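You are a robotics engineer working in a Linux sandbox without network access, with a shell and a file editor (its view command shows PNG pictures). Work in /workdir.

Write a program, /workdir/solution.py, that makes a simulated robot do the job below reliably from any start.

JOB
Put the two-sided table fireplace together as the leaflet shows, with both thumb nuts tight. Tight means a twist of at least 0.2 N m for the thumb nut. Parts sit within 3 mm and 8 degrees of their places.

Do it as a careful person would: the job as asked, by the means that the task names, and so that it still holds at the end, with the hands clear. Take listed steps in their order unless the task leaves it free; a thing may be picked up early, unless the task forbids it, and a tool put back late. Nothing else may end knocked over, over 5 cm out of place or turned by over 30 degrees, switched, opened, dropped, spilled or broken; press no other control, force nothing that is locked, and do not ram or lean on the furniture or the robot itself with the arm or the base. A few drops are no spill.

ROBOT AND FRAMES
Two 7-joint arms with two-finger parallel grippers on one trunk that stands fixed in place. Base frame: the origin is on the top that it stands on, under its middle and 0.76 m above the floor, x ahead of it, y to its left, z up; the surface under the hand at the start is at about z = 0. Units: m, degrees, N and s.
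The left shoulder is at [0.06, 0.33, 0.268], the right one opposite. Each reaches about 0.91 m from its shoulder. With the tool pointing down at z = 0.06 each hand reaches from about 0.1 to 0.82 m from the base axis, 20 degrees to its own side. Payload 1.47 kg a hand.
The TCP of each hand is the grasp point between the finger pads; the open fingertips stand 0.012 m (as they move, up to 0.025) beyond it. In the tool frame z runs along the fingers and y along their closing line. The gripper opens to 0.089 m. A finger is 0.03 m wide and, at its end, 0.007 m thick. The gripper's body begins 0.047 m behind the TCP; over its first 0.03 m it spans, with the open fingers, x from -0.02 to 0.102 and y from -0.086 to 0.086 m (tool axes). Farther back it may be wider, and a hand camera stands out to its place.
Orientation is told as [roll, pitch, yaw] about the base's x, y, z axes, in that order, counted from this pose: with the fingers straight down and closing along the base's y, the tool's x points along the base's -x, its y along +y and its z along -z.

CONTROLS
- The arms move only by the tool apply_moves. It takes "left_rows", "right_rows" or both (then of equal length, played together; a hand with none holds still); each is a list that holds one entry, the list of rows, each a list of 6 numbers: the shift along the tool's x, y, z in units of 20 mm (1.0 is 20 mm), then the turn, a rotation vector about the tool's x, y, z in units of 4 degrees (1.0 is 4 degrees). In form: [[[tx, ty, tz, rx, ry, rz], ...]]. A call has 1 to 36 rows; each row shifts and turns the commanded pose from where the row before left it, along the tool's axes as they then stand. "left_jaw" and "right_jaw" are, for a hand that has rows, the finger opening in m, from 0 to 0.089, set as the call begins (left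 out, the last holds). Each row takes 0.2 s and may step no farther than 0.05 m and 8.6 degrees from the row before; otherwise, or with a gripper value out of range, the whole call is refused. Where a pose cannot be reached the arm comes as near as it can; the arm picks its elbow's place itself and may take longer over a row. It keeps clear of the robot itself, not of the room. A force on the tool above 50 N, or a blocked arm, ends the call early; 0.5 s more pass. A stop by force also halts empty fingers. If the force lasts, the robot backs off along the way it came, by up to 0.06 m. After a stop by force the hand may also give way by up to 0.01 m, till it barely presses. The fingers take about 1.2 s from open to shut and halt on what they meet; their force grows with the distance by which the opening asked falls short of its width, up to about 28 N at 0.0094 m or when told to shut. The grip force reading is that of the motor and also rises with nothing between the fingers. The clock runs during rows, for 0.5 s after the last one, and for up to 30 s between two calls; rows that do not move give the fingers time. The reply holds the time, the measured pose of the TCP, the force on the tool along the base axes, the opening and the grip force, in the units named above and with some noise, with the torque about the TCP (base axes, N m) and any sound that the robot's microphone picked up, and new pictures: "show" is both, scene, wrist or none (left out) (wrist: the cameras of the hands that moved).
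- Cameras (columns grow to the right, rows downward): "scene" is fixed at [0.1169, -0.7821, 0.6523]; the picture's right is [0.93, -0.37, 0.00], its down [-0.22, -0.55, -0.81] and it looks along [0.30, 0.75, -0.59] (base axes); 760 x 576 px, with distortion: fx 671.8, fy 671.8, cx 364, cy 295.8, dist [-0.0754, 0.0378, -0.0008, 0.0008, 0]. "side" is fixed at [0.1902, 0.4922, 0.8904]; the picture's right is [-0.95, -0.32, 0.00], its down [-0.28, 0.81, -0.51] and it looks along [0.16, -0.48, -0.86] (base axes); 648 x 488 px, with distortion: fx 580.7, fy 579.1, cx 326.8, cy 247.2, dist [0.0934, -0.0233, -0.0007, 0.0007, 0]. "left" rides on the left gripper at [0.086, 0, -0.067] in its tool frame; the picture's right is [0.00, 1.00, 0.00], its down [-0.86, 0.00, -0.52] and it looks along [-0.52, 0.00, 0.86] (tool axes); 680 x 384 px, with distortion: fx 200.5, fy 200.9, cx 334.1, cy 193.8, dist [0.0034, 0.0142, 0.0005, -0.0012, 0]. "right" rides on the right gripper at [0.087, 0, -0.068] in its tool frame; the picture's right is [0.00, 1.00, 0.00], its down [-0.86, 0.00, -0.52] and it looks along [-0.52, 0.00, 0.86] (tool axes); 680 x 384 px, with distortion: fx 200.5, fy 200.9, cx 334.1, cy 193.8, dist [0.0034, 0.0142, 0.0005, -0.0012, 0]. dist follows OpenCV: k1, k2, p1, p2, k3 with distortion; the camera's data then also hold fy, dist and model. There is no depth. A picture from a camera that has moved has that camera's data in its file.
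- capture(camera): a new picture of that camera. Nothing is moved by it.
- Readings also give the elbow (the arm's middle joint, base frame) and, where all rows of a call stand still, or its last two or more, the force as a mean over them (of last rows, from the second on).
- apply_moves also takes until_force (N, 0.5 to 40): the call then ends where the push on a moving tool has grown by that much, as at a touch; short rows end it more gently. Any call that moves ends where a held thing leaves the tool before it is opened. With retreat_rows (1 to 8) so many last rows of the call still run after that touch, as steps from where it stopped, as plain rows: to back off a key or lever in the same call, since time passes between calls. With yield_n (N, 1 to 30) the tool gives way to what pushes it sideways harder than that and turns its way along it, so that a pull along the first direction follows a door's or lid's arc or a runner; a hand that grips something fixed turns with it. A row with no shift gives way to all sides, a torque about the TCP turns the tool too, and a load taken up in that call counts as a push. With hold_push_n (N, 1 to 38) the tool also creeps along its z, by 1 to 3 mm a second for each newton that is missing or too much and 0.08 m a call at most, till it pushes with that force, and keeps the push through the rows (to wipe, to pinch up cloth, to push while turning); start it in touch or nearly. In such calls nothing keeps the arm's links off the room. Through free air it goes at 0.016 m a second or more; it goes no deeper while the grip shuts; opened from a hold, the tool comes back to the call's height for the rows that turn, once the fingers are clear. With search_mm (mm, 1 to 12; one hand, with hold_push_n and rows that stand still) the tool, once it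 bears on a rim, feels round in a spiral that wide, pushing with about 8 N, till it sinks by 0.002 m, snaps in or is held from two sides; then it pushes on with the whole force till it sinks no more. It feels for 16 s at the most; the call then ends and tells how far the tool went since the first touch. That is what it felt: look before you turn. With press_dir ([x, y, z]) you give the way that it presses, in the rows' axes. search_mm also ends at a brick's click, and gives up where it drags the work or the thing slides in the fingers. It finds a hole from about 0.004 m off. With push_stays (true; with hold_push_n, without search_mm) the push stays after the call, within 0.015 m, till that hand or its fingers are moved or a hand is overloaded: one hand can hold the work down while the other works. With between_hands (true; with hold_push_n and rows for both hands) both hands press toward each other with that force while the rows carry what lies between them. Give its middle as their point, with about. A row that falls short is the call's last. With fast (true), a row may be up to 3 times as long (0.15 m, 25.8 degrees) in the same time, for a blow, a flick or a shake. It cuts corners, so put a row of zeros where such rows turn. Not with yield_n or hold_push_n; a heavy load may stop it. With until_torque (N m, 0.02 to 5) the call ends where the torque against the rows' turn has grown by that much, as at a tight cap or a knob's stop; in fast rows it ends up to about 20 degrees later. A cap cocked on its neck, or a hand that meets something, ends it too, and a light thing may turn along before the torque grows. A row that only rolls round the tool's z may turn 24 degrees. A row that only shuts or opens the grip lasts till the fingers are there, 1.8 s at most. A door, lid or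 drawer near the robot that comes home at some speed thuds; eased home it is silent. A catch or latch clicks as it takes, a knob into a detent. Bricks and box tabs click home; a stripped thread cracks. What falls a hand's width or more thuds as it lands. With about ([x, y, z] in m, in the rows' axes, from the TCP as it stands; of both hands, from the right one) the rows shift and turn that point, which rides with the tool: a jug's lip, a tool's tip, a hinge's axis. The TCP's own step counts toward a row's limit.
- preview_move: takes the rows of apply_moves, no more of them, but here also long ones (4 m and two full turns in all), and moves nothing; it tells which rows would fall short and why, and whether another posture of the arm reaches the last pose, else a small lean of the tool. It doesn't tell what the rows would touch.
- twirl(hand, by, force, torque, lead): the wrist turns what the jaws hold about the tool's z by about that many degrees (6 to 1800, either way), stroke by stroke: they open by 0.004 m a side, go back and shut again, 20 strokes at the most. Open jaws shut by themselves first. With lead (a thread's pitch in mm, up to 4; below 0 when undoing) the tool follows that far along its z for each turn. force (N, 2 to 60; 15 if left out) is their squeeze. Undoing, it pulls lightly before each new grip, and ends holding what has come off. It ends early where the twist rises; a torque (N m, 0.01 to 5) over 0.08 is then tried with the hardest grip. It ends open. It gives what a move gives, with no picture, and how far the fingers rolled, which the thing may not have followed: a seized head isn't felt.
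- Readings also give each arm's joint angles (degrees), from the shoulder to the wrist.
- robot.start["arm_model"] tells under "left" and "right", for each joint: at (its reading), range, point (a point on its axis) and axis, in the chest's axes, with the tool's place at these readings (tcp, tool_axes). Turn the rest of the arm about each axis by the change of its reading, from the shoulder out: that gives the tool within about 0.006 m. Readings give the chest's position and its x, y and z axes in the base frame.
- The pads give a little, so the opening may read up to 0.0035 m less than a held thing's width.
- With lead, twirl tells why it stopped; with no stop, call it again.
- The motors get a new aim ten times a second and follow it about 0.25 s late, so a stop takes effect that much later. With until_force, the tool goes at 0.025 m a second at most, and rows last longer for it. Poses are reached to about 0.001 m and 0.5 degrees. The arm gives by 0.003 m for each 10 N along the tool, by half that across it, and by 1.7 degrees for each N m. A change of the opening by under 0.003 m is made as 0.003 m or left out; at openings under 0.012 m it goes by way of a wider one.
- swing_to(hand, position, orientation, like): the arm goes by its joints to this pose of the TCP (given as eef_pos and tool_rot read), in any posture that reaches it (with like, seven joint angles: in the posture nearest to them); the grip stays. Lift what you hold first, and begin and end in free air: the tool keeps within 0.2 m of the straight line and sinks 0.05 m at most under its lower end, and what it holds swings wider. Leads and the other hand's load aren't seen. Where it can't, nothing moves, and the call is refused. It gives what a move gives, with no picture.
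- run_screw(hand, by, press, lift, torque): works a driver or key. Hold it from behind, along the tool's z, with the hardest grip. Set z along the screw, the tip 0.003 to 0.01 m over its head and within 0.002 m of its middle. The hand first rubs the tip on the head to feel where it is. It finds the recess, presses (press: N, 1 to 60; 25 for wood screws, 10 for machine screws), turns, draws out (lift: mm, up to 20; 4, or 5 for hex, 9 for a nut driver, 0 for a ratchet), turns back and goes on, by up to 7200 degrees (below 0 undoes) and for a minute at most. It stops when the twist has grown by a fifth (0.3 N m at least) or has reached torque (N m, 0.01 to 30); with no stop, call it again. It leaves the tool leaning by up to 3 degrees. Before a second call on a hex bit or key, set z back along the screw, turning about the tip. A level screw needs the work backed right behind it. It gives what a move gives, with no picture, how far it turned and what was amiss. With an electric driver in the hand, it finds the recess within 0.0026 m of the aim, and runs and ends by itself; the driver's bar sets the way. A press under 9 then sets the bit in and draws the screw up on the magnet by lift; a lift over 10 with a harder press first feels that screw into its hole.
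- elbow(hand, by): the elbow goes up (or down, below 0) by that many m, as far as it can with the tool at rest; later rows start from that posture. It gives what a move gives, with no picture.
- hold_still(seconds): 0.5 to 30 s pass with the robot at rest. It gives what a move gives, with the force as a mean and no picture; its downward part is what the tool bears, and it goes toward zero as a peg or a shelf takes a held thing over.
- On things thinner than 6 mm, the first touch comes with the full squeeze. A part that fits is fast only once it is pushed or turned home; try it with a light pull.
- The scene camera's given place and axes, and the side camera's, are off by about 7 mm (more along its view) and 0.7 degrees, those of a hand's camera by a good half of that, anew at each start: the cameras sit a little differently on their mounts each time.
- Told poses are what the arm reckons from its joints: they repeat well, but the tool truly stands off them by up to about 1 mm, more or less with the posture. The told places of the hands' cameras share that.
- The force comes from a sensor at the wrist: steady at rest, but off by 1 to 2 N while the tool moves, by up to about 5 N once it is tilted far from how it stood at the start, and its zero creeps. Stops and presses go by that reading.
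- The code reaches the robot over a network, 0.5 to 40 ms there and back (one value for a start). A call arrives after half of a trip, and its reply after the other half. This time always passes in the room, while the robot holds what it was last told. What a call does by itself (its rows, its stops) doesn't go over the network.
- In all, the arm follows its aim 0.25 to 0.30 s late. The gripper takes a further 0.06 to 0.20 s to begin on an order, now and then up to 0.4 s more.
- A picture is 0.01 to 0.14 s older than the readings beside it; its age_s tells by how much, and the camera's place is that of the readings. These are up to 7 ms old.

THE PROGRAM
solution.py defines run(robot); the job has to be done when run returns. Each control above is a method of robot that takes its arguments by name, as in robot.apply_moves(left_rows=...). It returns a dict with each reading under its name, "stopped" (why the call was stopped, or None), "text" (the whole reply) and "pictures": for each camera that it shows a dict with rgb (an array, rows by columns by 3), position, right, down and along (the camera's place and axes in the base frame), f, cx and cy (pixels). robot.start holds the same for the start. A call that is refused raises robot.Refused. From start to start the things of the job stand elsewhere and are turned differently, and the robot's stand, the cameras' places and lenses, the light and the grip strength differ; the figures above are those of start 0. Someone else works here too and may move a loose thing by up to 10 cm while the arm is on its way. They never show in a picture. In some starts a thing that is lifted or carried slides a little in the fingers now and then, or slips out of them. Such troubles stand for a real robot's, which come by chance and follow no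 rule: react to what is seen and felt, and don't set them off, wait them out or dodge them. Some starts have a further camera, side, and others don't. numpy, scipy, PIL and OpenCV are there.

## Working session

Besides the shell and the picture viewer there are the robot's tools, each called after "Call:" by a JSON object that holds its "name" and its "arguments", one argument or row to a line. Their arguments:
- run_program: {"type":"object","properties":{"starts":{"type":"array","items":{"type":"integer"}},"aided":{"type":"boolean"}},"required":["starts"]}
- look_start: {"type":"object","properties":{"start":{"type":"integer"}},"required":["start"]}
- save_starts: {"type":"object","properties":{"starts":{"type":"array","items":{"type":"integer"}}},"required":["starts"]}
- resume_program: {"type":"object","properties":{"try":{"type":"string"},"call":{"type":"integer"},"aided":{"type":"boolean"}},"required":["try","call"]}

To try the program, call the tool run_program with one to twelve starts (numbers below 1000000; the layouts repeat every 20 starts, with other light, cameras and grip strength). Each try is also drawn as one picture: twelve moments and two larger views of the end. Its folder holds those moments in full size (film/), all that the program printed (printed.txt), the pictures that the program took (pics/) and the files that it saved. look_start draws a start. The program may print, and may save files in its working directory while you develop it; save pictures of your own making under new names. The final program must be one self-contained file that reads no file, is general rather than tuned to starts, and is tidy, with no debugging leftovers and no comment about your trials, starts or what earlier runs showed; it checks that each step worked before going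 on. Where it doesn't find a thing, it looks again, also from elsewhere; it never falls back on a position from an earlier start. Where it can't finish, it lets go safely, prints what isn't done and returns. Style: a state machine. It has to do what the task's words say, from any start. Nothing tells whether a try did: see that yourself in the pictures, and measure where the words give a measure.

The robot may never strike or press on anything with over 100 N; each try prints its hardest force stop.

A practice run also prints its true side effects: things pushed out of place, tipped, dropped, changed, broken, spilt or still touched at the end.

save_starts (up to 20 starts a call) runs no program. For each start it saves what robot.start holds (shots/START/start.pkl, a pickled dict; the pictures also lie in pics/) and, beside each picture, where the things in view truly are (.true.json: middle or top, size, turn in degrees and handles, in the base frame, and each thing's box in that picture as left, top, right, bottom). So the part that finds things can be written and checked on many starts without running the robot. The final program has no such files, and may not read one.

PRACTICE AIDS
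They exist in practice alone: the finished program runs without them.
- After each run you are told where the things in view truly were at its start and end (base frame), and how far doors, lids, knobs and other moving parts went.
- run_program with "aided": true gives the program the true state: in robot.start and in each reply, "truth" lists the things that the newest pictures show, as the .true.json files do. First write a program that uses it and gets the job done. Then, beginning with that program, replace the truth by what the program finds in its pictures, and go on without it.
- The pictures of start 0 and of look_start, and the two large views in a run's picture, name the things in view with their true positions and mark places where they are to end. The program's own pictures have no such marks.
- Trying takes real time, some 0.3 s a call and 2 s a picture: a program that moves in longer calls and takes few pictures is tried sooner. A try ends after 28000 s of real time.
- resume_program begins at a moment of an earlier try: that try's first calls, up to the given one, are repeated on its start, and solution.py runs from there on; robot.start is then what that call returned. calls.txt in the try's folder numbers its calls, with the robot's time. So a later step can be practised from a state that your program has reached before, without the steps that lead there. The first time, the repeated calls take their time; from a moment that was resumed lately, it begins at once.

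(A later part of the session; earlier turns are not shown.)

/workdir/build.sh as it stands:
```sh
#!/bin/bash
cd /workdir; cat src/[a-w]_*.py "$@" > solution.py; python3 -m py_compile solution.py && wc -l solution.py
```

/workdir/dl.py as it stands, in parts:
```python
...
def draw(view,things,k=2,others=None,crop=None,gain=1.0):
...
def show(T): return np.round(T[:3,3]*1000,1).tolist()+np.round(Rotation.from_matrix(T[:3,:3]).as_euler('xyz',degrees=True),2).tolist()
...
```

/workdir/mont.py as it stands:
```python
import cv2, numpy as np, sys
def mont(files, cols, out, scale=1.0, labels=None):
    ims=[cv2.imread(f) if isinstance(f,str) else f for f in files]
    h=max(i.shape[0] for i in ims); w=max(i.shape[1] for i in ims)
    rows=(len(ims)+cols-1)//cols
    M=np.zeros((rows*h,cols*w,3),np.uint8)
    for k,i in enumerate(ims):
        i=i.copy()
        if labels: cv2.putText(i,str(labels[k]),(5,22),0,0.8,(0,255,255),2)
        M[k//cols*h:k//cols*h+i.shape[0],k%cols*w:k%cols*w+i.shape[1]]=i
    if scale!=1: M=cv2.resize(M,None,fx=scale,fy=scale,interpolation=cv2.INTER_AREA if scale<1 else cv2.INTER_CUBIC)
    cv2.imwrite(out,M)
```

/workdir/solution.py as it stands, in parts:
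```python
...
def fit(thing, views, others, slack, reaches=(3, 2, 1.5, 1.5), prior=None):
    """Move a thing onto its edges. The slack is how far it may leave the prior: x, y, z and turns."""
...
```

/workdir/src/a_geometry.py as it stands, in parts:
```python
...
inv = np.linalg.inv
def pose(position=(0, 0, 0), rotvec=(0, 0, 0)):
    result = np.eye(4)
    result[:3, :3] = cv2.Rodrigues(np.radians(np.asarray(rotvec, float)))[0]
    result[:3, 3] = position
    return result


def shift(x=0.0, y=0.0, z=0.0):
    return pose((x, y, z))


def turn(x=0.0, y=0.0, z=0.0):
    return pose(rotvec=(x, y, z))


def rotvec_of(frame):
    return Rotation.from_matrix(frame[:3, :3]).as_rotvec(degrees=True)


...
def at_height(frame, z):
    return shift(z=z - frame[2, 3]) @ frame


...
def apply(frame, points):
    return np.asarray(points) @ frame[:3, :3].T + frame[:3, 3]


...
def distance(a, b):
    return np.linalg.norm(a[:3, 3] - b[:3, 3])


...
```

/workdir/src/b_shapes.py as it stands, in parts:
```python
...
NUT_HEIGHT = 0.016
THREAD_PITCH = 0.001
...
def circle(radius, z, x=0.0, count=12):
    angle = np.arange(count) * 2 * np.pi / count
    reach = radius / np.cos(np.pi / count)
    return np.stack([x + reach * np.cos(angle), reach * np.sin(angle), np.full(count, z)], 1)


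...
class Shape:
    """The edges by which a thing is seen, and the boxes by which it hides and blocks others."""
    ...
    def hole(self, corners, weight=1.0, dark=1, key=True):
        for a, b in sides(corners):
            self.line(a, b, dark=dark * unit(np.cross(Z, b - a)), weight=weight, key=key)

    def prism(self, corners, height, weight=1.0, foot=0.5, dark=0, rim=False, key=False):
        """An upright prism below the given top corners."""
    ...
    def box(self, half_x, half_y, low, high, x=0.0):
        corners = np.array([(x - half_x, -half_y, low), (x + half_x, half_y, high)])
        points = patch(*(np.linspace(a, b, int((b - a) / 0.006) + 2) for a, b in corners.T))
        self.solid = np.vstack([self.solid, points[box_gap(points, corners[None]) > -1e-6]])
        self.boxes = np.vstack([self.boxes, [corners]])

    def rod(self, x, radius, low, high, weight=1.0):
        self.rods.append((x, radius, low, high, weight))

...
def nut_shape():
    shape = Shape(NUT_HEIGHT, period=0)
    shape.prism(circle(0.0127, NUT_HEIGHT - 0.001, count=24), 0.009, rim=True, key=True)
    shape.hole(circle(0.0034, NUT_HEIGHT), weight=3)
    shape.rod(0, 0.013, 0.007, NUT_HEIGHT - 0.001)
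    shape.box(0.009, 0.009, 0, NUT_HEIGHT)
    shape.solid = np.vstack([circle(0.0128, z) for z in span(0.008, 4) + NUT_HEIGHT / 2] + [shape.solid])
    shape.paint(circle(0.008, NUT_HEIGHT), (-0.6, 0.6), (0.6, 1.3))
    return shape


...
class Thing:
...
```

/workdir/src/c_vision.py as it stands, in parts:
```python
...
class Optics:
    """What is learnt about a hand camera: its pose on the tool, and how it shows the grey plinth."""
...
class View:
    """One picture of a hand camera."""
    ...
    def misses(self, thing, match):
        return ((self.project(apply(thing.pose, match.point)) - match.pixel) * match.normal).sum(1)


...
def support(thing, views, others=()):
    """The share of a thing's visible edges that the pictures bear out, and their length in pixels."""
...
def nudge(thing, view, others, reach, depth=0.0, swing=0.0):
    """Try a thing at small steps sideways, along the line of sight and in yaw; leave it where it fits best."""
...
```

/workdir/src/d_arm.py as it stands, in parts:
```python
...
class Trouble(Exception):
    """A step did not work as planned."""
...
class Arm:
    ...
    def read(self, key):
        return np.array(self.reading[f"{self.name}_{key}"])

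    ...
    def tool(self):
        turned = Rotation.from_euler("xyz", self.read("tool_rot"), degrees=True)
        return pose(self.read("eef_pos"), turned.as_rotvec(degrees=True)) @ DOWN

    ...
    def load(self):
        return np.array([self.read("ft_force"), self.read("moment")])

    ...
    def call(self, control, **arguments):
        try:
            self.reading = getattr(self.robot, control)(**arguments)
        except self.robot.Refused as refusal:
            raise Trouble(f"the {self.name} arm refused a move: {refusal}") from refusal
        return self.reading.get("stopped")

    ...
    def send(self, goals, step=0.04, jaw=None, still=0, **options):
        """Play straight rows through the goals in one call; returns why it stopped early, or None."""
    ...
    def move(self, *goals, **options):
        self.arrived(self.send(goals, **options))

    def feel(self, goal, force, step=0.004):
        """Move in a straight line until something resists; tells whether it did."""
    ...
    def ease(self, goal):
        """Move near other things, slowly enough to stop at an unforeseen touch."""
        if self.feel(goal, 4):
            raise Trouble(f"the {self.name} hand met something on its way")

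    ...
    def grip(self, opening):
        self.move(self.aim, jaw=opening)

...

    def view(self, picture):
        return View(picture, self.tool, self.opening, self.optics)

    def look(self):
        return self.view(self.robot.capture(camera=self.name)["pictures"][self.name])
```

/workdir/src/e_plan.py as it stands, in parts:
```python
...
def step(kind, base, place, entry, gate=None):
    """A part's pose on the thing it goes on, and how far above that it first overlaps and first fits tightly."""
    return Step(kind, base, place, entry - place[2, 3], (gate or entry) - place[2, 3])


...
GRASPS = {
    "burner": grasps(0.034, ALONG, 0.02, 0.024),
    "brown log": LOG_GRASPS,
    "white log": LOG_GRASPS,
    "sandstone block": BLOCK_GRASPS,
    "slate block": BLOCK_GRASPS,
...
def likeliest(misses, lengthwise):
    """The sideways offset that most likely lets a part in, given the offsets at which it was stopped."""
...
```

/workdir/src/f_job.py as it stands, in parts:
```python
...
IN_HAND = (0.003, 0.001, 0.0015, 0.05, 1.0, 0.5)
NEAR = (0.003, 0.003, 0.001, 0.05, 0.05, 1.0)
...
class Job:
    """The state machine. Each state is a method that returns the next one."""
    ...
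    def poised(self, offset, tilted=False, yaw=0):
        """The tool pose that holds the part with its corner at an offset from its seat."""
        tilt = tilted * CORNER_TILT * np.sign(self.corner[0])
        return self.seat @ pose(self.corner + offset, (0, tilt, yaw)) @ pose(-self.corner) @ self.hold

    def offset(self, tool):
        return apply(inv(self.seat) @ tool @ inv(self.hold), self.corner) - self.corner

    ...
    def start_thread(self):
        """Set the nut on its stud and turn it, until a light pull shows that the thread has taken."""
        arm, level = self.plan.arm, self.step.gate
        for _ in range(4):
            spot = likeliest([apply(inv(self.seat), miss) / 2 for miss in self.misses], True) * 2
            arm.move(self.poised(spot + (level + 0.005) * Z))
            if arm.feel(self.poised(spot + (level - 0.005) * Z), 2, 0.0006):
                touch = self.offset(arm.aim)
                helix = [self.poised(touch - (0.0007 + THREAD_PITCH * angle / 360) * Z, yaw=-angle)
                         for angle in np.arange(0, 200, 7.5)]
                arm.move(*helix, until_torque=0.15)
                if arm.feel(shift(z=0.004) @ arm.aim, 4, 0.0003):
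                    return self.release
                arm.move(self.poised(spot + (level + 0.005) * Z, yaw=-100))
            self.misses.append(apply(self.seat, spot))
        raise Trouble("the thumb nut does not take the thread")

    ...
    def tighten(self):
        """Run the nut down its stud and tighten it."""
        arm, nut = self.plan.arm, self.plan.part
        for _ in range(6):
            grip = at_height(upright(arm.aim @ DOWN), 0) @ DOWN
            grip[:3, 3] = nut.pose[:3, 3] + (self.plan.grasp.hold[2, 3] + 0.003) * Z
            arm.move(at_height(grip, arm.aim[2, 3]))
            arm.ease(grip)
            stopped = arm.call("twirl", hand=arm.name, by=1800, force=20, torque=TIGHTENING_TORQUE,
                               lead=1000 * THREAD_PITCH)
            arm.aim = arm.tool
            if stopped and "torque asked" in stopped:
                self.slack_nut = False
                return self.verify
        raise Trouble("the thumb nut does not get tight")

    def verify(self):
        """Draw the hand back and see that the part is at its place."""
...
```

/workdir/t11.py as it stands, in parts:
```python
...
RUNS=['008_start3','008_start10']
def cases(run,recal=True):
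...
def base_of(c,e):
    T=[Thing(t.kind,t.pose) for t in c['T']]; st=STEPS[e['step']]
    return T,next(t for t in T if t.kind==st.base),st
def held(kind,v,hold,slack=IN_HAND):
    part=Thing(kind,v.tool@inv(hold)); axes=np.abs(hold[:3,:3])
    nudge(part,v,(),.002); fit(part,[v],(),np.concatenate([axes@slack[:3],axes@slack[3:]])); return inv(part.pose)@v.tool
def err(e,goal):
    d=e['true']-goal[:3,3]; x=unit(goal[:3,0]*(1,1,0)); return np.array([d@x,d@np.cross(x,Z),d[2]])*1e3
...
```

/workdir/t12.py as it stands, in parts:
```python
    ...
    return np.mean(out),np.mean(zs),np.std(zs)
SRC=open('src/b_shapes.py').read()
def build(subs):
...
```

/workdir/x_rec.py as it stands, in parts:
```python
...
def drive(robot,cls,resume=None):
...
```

```bash
cd /workdir && cat > t18.py <<'EOF'
exec(open('t11.py').read().split("if __name__")[0])
L,C=load('007_start0'); opt={}
for h,(m,g) in pickle.load(open('v/opt007.pkl','rb')).items(): o=Optics(); o.mount,o.grey=m,g; opt[h]=o
L9,C9=load('009_start0')
for c in C+C9: c['view'].optics=opt[c['hand']]
ims=[]; G=GRASPS['thumb nut'][0].hold
for name,CC in(('007',C),('009',C9)):
  for c in CC:
    if c['part']=='thumb nut':
        v=c['view']
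        if c['hold'] is not None:
            h=held('thumb nut',v,G); t=Thing('thumb nut',v.tool@inv(h)); print(name,c['n'],c['state'],'in tool',show(inv(h))[:3],'nominal',show(inv(G))[:3],support(t,[v])[0])
            ims.append(draw(v,[t],8,[],500,1.3))
        else:
            t=min([t for t in c['T'] if t.kind=='thumb nut'],key=lambda t:np.linalg.norm((t.pose-v.tool)[:2,3])); t=Thing(t.kind,t.pose); p0=t.pose
            t.pose=at_height(t.pose,.005); nudge(t,v,[],.004); fit(t,[v],[],(.003,.003,.0002,.05,.05,1)); a=show(t.pose)[:3]; s1=support(t,[v])[0]; ims.append(draw(v,[t],8,[],500,1.3))
            fit(t,[v],[],(.003,.003,.01,.05,.05,1)); print(name,c['n'],c['state'],show(p0)[:3],a,round(s1,2),show(t.pose)[:3],round(support(t,[v])[0],2))
mont(ims[:8],4,'v/m.png')
EOF
python3 t18.py; cat truth.py; python3 -c "
from truth import *
" ; grep -o '"name": "thumb nut"[^}]*' shots/0/pics/000_s*.true.json | cut -c1-250
```

```text
007 419 approach [289.0, -260.2, 3.8] [290.7, -257.6, 5.0] 0.73 [289.1, -257.5, 0.3] 0.76
007 421 approach [289.6, -258.7, 3.8] [289.6, -257.5, 5.1] 0.82 [292.1, -257.4, 7.7] 0.89
007 428 carry in tool [2.8, -0.1, 29.1] nominal [-0.0, 0.0, 30.7] 0.8695601837086946
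007 430 carry in tool [3.3, -0.1, 28.6] nominal [-0.0, 0.0, 30.7] 0.839597386084476
007 440 approach [365.3, -214.1, 3.8] [366.9, -212.0, 5.0] 0.74 [365.1, -211.7, -0.6] 0.77
009 419 approach [289.0, -260.2, 3.8] [290.0, -256.5, 5.0] 0.8 [289.4, -257.9, 0.3] 0.81
009 422 approach [289.7, -258.2, 3.8] [289.5, -257.7, 5.0] 0.78 [290.6, -255.9, 7.2] 0.82
009 426 survey [365.3, -214.1, 3.8] [366.0, -211.2, 5.0] 0.78 [365.4, -212.5, -6.8] 0.86
009 428 survey [365.3, -214.1, 3.8] [366.7, -211.8, 5.0] 0.73 [365.9, -211.4, 3.3] 0.74
009 432 survey [365.3, -214.1, 3.8] [365.3, -214.1, 5.0] 0.0 [365.3, -214.1, 5.0] 0.0
009 434 survey [365.3, -214.1, 3.8] [362.4, -213.3, 5.0] 0.13 [362.3, -213.2, 4.7] 0.12
009 436 survey [366.1, -212.5, 5.1] [365.7, -212.3, 5.0] 0.81 [365.7, -212.1, 5.3] 0.81
009 438 survey [366.1, -212.5, 5.1] [364.4, -207.7, 5.0] 0.15 [364.4, -208.2, 6.8] 0.16
009 442 survey [366.1, -212.5, 5.1] [365.3, -212.3, 5.0] 0.83 [365.2, -212.0, 5.6] 0.83
009 444 survey [366.1, -212.5, 5.1] [366.4, -211.9, 5.0] 0.74 [366.0, -213.4, 1.5] 0.75
009 458 approach [289.8, -257.7, 5.5] [291.0, -257.7, 5.0] 0.76 [289.5, -257.0, -0.0] 0.78
009 461 approach [290.0, -258.4, 5.3] [289.4, -257.0, 5.1] 0.81 [291.9, -258.0, 7.9] 0.89
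009 468 align in tool [2.6, -0.1, 29.9] nominal [-0.0, 0.0, 30.7] 0.8749573246436788
009 471 align in tool [2.4, -0.2, 30.0] nominal [-0.0, 0.0, 30.7] 0.8573132971428284
009 481 align in tool [3.9, -0.2, 29.7] nominal [-0.0, 0.0, 30.7] 0.8808571681744263
009 484 align in tool [3.9, -0.2, 29.7] nominal [-0.0, 0.0, 30.7] 0.8254671269003718
import json,pickle,glob
def truth(i):
    T={}
    for f in glob.glob(f'shots/{i}/pics/*.true.json'):
        for t in json.load(open(f))['things']:
            T[(t['name'],tuple(t['centre']))]=t
    return [T[k] for k in sorted(T)]
shots/0/pics/000_scene.true.json:"name": "thumb nut", "centre": [0.29, -0.259, 0.013], "size": [0.026, 0.026, 0.016], "yaw": 3.0, "tilt": 0, "foot_top_z": [0.005, 0.021], "box": [321, 439, 342, 461]
shots/0/pics/000_scene.true.json:"name": "thumb nut", "centre": [0.365, -0.213, 0.013], "size": [0.026, 0.026, 0.016], "yaw": -73.0, "tilt": 0, "foot_top_z": [0.005, 0.021], "box": [365, 399, 385, 418]
shots/0/pics/000_side.true.json:"name": "thumb nut", "centre": [0.29, -0.259, 0.013], "size": [0.026, 0.026, 0.016], "yaw": 3.0, "tilt": 0, "foot_top_z": [0.005, 0.021], "box": [399, 142, 413, 156]
shots/0/pics/000_side.true.json:"name": "thumb nut", "centre": [0.365, -0.213, 0.013], "size": [0.026, 0.026, 0.016], "yaw": -73.0, "tilt": 0, "foot_top_z": [0.005, 0.021], "box": [354, 150, 369, 164]
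```

View /workdir/v/m.png

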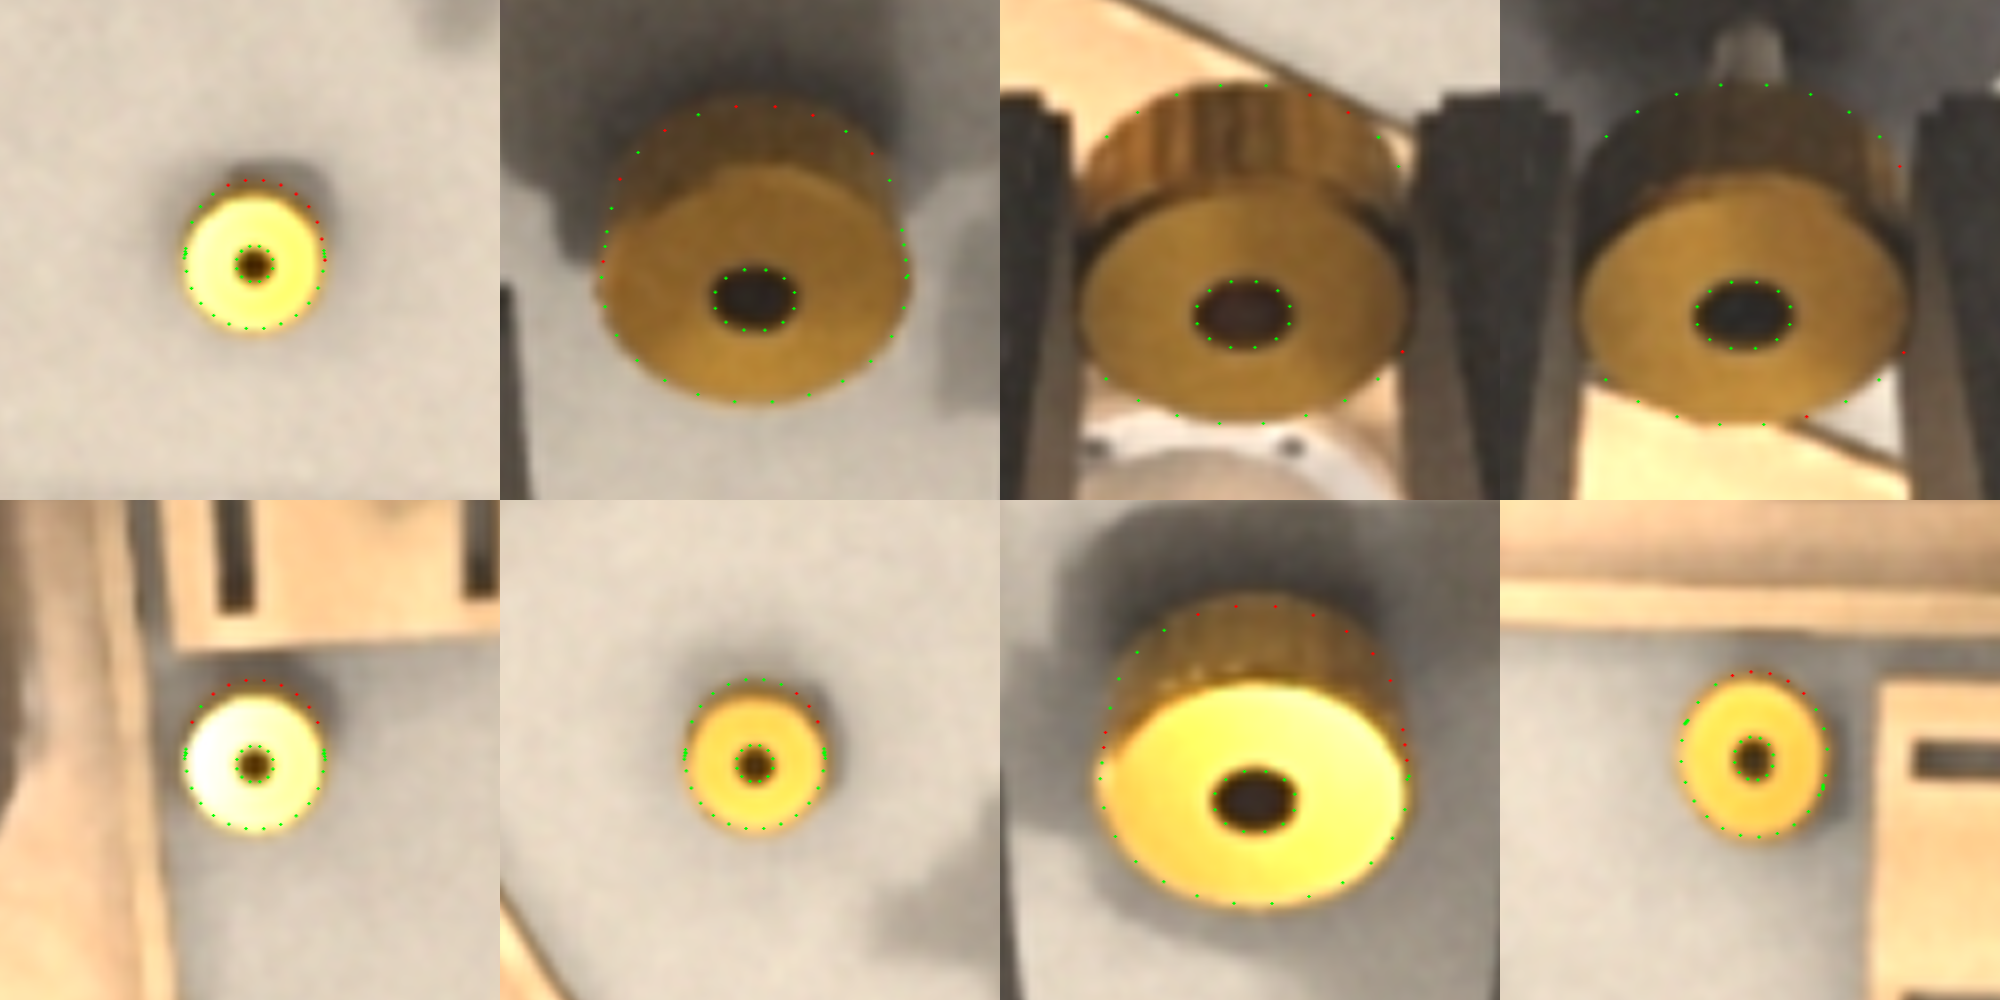

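```bash
cd /workdir && cat > t19.py <<'EOF'
exec(open('dl.py').read())
L,C=load('007_start0'); opt={}
for h,(m,g) in pickle.load(open('v/opt007.pkl','rb')).items(): o=Optics(); o.mount,o.grey=m,g; opt[h]=o
L9,C9=load('009_start0')
for c in C+C9: c['view'].optics=opt[c['hand']]
V={('7',c['n']):c['view'] for c in C}; V.update({('9',c['n']):c['view'] for c in C9})
def shp(R,top,h,rh,rr):
    shape = Shape(NUT_HEIGHT, period=0)
    shape.prism(circle(R, top, count=24), h, rim=True, key=True)
    shape.hole(circle(rh, NUT_HEIGHT), weight=3)
    shape.rod(0, rr, top-h+.001, top)
    shape.box(0.009, 0.009, 0, NUT_HEIGHT); return shape
def ev(p,verbose=False):
    sh=shp(*p); tot=0
    for a,b in((('7',419),('7',421)),(('9',419),('9',422)),(('9',458),('9',461))):
        t=Thing('thumb nut',shift(.29,-.258,.0045)); t.shape=sh; vs=[V[a],V[b]]
        fit(t,vs,[],(.003,.003,.0002,.05,.05,1)); s=support(t,vs)[0]; tot+=s
        if verbose:
            x=show(t.pose)[:3]; fit(t,vs[1:],[],(.003,.003,.01,.05,.05,1)); print(x,round(s,2),show(t.pose)[:3],round(support(t,vs[1:])[0],2))
    for k in(('7',428),('7',430),('9',468),('9',471)):
        v=V[k]; t=Thing('thumb nut',v.tool@shift(.001,0,.0307)@turn(y=180)); t.shape=sh; nudge(t,v,[],.002); fit(t,[v],[],(.003,.001,.0002,.05,.05,1)); s=support(t,[v])[0]; tot+=s*.5
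        if verbose: x=show(inv(v.tool)@t.pose)[:3]; fit(t,[v],[],(.003,.003,.01,.05,.05,1)); print(x,round(s,2),show(inv(v.tool)@t.pose)[:3])
    return tot
p=np.array([.0127,.015,.009,.0034,.013]); best=ev(p,True)
for st in(.0004,.0002,.0001):
    for _ in range(2):
        for i in range(5):
            for sg in(1,-1):
                while True:
                    q=p.copy(); q[i]+=sg*st*(3 if i in(1,2) else 1); e=ev(q)
                    if e>best+1e-3: p,best=q,e
                    else: break
    print(p*1e3,best)
ev(p,True)
EOF
python3 t19.py
```

```text
[289.3, -257.5, 4.6] 0.77 [291.9, -257.4, 7.5] 0.89
[289.3, -257.9, 4.6] 0.76 [290.8, -255.6, 7.5] 0.83
[289.0, -257.1, 4.6] 0.71 [291.9, -258.0, 7.9] 0.9
[1.0, -0.1, 30.6] 0.79 [3.7, -0.1, 28.4]
[1.2, -0.0, 30.7] 0.76 [4.2, -0.1, 27.9]
[1.7, -0.1, 30.6] 0.86 [2.7, -0.1, 29.8]
[1.7, -0.2, 30.7] 0.83 [2.6, -0.2, 29.8]
[13.1 15.   9.   3.4 13.4] 4.044045359190705
[13.1 15.   9.6  3.6 13.2] 4.08852985255592
[13.  15.   9.3  3.5 13.2] 4.127847371486629
[289.3, -257.5, 4.6] 0.81 [290.1, -257.4, 5.5] 0.89
[289.4, -257.9, 4.6] 0.79 [289.8, -257.3, 5.4] 0.84
[289.0, -256.9, 4.6] 0.77 [290.1, -257.3, 5.8] 0.89
[1.2, -0.1, 30.7] 0.9 [1.7, -0.1, 30.2]
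[1.2, -0.0, 30.6] 0.86 [2.1, -0.1, 29.9]
[1.5, -0.1, 30.7] 0.89 [0.6, -0.1, 31.7]
[1.6, -0.1, 30.8] 0.86 [0.4, -0.1, 31.8]
```

```bash
cd /workdir && python3 - <<'EOF'
p='src/b_shapes.py'; s=open(p).read()
s=s.replace('''circle(0.0127, NUT_HEIGHT - 0.001, count=24), 0.009, rim=True, key=True)
    shape.hole(circle(0.0034, NUT_HEIGHT), weight=3)
    shape.rod(0, 0.013, 0.007,''','''circle(0.013, NUT_HEIGHT - 0.001, count=24), 0.0093, rim=True, key=True)
    shape.hole(circle(0.0035, NUT_HEIGHT), weight=3)
    shape.rod(0, 0.0132, 0.007,''')
open(p,'w').write(s)
EOF
cat > t20.py <<'EOF'
exec(open('t11.py').read().split("if __name__")[0])
def run_case(cs):
    run,e,ap,ca,gt=cs; kind=ca[0]['part']
    T,base,st=base_of(ca[0],e); me=min([t for t in T if t.kind==kind],key=lambda t:np.linalg.norm((t.pose-gt)[:2,3]))
    me.pose=ca[0]['view'].tool@inv(ca[0]['hold'])
    V=[c['view'] for c in ca]
    nudge(base,V[0],T,.004,swing=1); fit(base,V[:1],T,NEAR); b1=base.pose
    me.pose=V[1].tool@inv(ca[1]['hold']); fit(base,V,T,NEAR); b2=base.pose
    h=held(kind,V[1],held(kind,V[0],ca[0]['hold']))
    TA=ap[1]['T']; pa=min([t for t in TA if t.kind==kind],key=lambda t:np.linalg.norm((t.pose-gt)[:2,3])); pa=Thing(kind,pa.pose); O=[t for t in TA if distance(t.pose,pa.pose)>1e-6]
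    z=pa.pose[2,3] if 'pane' in kind else .005
    pa.pose=at_height(pa.pose,z); fit(pa,[a['view'] for a in ap],O,NEAR[:2]+(.00005,)+NEAR[3:]); hk=inv(pa.pose)@gt
    h0=h.copy(); h0[2,3]=hk[2,3]
    part=Thing(kind,V[1].tool@inv(h0)); axes=np.abs(h0[:3,:3]); sl=np.concatenate([axes@IN_HAND[:3],axes@IN_HAND[3:]]); sl[2]=.00005
    fit(part,[V[1]],(),sl); ht=inv(part.pose)@V[1].tool
    hk2=h.copy(); d=hk[:3,3]-h[:3,3]; y=h[:3,1]; hk2[:3,3]+=d-y*(d@y)
    G=lambda b,h:b@st.place@turn(z=e['spin'])@h
    return kind,ca[0]['hand'],[err(e,g) for g in(G(b2,h),G(b2,ht),G(b2,hk2))],(h[2,3]-hk[2,3])*1e3
A=[]
for r in RUNS:
    for cs in cases(r):
        k,h,R,p=run_case(cs); print(k[:9].ljust(9),h[0],*[np.round(x,1) for x in R],round(p,1)); A.append(R)
A=np.array(A); print(A.mean(0),np.sqrt((A**2).mean(0)))
EOF
python3 t20.py
```

```text
008_start3 left [90.3, 1.0, -69.5, -31.09, 0.05, 89.63] [418.4, -84.8, -0.4, -0.06, 0.04, -90.19]
008_start3 right [86.1, -0.7, -70.6, -31.11, 0.49, 90.26] [419.4, -85.3, 0.3, 0.0, -0.12, -89.84]
burner    l [ 1.  -0.1  1.5] [ 1.1 -0.1  2. ] [ 0.2 -0.1  2.3] 0.7
brown log l [-0.1  0.4  1.6] [-0.4  0.4  1.1] [-0.3  0.4  0.8] -0.7
white log r [ 1.1 -1.   3.6] [ 0.7 -1.   3. ] [ 2.2 -1.   2.6] -1.0
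sandstone l [ 0.2 -0.1  4. ] [ 0.3 -0.1  4.4] [-0.4 -0.1  4.7] 0.8
sandstone l [-0.6  0.8  0.3] [-0.6  0.8  0.3] [-0.   0.8  0.4] 0.1
slate blo l [-0.7  0.2 -0.2] [-0.2  0.3  0.4] [0.2 0.2 0.4] 0.6
slate blo l [-1.3  0.7  0. ] [-0.7  0.7  0.7] [-0.5  0.7  0.7] 0.7
sandstone l [-0.5  0.5  0.8] [-0.3  0.5  1.1] [0.1 0.5 1.1] 0.3
008_start10 left [92.0, -2.9, -69.6, -30.9, -0.3, 89.74] [420.4, 64.5, 0.4, 0.12, -0.09, -90.02]
008_start10 right [90.7, -0.2, -73.2, -31.01, 0.14, 90.01] [419.6, 64.7, -0.2, -0.01, -0.09, -89.91]
burner    l [-0.4  0.5 -0.9] [-0.5  0.6 -1.8] [-1.   0.5 -1.6] -0.7
brown log l [1.2 1.  1.8] [1.5 1.  1. ] [1.4 1.  0.3] -1.5
white log r [ 1.5 -0.5  1.2] [ 1.  -0.7 -0.4] [ 0.7 -0.5 -0.4] -1.6
sandstone l [ 0.1  0.5 -0.6] [-0.1  0.5 -0.9] [ 0.3  0.5 -0.9] -0.4
sandstone l [-0.2  0.2  0.2] [-0.4  0.2 -0.2] [-0.4  0.2 -0.2] -0.3
slate blo l [0.1 0.5 0.6] [-1.   0.4 -0.5] [-0.5  0.5 -0.5] -1.1
slate blo l [-1.   0.2  0.6] [-1.   0.1  0.6] [-0.4  0.2  0.7] 0.1
sandstone l [-0.   0.6  0.1] [-1.2  0.4 -1.1] [-0.6  0.6 -1.1] -1.1
sandstone l [-0.1  0.3  0.5] [-0.1  0.4  0.3] [0.2 0.3 0.3] -0.2
glass pan r [-0.7  1.9 -2.6] [-0.5  2.  -1.8] [-0.9  1.9 -1.8] 0.7
[[-0.01  0.37  0.69]
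 [-0.13  0.35  0.47]
 [ 0.02  0.37  0.43]] [[0.76 0.7  1.62]
 [0.75 0.71 1.59]
 [0.76 0.7  1.59]]
```

```bash
cd /workdir && python3 - <<'EOF'
p='src/d_arm.py'; s=open(p).read()
a=s.index('    def view(self, picture):')
s=s[:a]+'''    def look(self):
        """A picture taken at rest."""
        self.call("hold_still", seconds=0.5)
        return View(self.robot.capture(camera=self.name)["pictures"][self.name], self.tool, self.opening, self.optics)


'''
open(p,'w').write(s)
p='src/f_job.py'; s=open(p).read()
a=s.index('        for _ in range(4):\n            spot = likeliest([apply(inv(self.seat), miss) / 2'); b=s.index('        raise Trouble("the thumb nut does not take the thread")')
s=s[:a]+'''        for _ in range(6):
            spot = likeliest([apply(inv(self.seat), miss) / 2 for miss in self.misses], True) * 2
            arm.move(at_height(self.poised(spot), arm.aim[2, 3]))
            if arm.feel(self.poised(spot + (level - 0.006) * Z), 2, 0.0006):
                touch = self.offset(arm.aim)
                helix = [self.poised(touch - (0.0007 + THREAD_PITCH * angle / 360) * Z, yaw=-angle)
                         for angle in np.arange(0, 200, 7.5)]
                arm.move(*helix, until_torque=0.15)
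                if arm.feel(shift(z=0.004) @ arm.aim, 4, 0.0003):
                    return self.release
            arm.ease(at_height(arm.aim, self.poised((level + 0.007) * Z)[2, 3]))
            arm.move(self.poised(spot + (level + 0.007) * Z, yaw=-100))
            self.misses.append(apply(self.seat, spot))
'''+s[b:]
open(p,'w').write(s)
EOF
cat > x_run.py <<'EOF'
class Dev(Job):
    def verify(s):
        a=s.plan.arm
        if s.step.base and s.step.kind=='thumb nut' and TEST_TORQUE:
            print([(e['reply'].get('fingers rolled'),(e['reply']['stopped'] or '')[-20:],e['reply'][a.name+'_eef_pos'][2]) for e in s.robot.log if e['call']=='twirl' and e['step']==len(s.placed)])
            a.grip(0); t0=a.tool; m0=a.load[1]
            for k in range(6):
                a.send([a.aim@turn(z=.6)],still=2); print(round(rotvec_of(inv(t0)@a.tool)[2],1),round((a.load[1]-m0)[2],2),end='; ')
                if abs((a.load[1]-m0)[2])>.22: break
            a.grip(.036)
        return Job.verify(s)
TEST_TORQUE=True
def run(robot): drive(robot,Dev)
EOF
./build.sh x_rec.py x_run.py
```

```text
1549 solution.py
```

Call:
{"name": "run_program", "arguments": {
  "starts": [0]
}}

```text
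start 0: the program ran to its end; ended at 1203 s after 585 calls; force stops 0; side effects: none; picture: runs/010_start0/film.png
truly, at the start (base frame, m): burner middle [0.458, 0.233, 0.035], turned -88.0 degrees; brown log middle [0.516, 0.233, 0.014], turned -92.0 degrees; white log middle [0.294, -0.213, 0.014], turned -1.0 degrees; sandstone block middle [0.26, 0.281, 0.023], turned -2.0 degrees; sandstone block middle [0.4, 0.185, 0.023], turned -1.0 degrees; slate block middle [0.26, 0.185, 0.023], turned 0.0 degrees; slate block middle [0.33, 0.281, 0.023], turned 1.0 degrees; sandstone block middle [0.4, 0.281, 0.023], turned 2.0 degrees; sandstone block middle [0.33, 0.185, 0.023], turned 3.0 degrees; glass pane middle [0.464, -0.211, 0.066], turned -1.0 degrees; glass pane middle [0.464, -0.253, 0.066], turned -1.0 degrees; fireplace hood middle [0.387, -0.349, 0.029], turned -1.0 degrees; thumb nut middle [0.29, -0.259, 0.013], turned 3.0 degrees; thumb nut middle [0.365, -0.213, 0.013], turned -73.0 degrees; kettle lid middle [0.534, 0.446, 0.215], turned to -0.0 degrees (shut 0.0, open 82.0); fireplace plinth middle [0.42, -0.035, 0.078], turned -90.0 degrees
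truly, at the end (base frame, m): burner middle [0.416, -0.033, 0.05], turned -88.0 degrees; brown log middle [0.416, -0.033, 0.059], turned -88.0 degrees; white log middle [0.416, -0.034, 0.077], turned 91.0 degrees; sandstone block middle [0.413, 0.066, 0.126], turned 92.0 degrees; sandstone block middle [0.419, -0.134, 0.126], turned -88.0 degrees; slate block middle [0.42, -0.134, 0.09], turned 92.0 degrees; slate block middle [0.413, 0.066, 0.09], turned 92.0 degrees; sandstone block middle [0.413, 0.066, 0.054], turned 92.0 degrees; sandstone block middle [0.419, -0.133, 0.054], turned -88.0 degrees; glass pane middle [0.373, -0.036, 0.081], turned -88.0 degrees; glass pane middle [0.456, -0.032, 0.081], turned -88.0 degrees; fireplace hood middle [0.416, -0.034, 0.168], turned -88.0 degrees; thumb nut middle [0.419, -0.134, 0.156], turned 57.0 degrees; thumb nut middle [0.413, 0.066, 0.161], turned -124.0 degrees; fireplace plinth middle [0.416, -0.034, 0.078], turned -88.0 degrees; fireplace parts tray middle [0.39, 0.233, 0.006], turned -90.0 degrees
truly, parts that move: kettle lid turns from 0 (shut) to 82 (open) degrees: -0 at the start, -0 to -0 on the way, -0 at the end
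approach: the thumb nut is not where it was seen
  [469] step 12
[(970.0, '', 0.1767), (900.0, '', 0.1779), (114.0, 'the torque asked for', 0.179)]
0.4 0.18; 1.1 0.27; start_thread: the right hand did not get where it was sent (None)
  [568] step 13
recover: the hand is caught
  [570] step 13
recover: the hand is caught
  [572] step 13
recover: the hand is caught
  [574] step 13
recover: the hand is caught
  [576] step 13
recover: the hand is caught
  [578] step 13
recover: the hand is caught
  [580] step 13
recover: the hand is caught
  [582] step 13
recover: the hand is caught
give_up: the right hand did not get where it was sent (stopped in row 4 (right hand): the held thing left the tool; the commanded pose is now the measured one)
Not done: place the thumb nut
```

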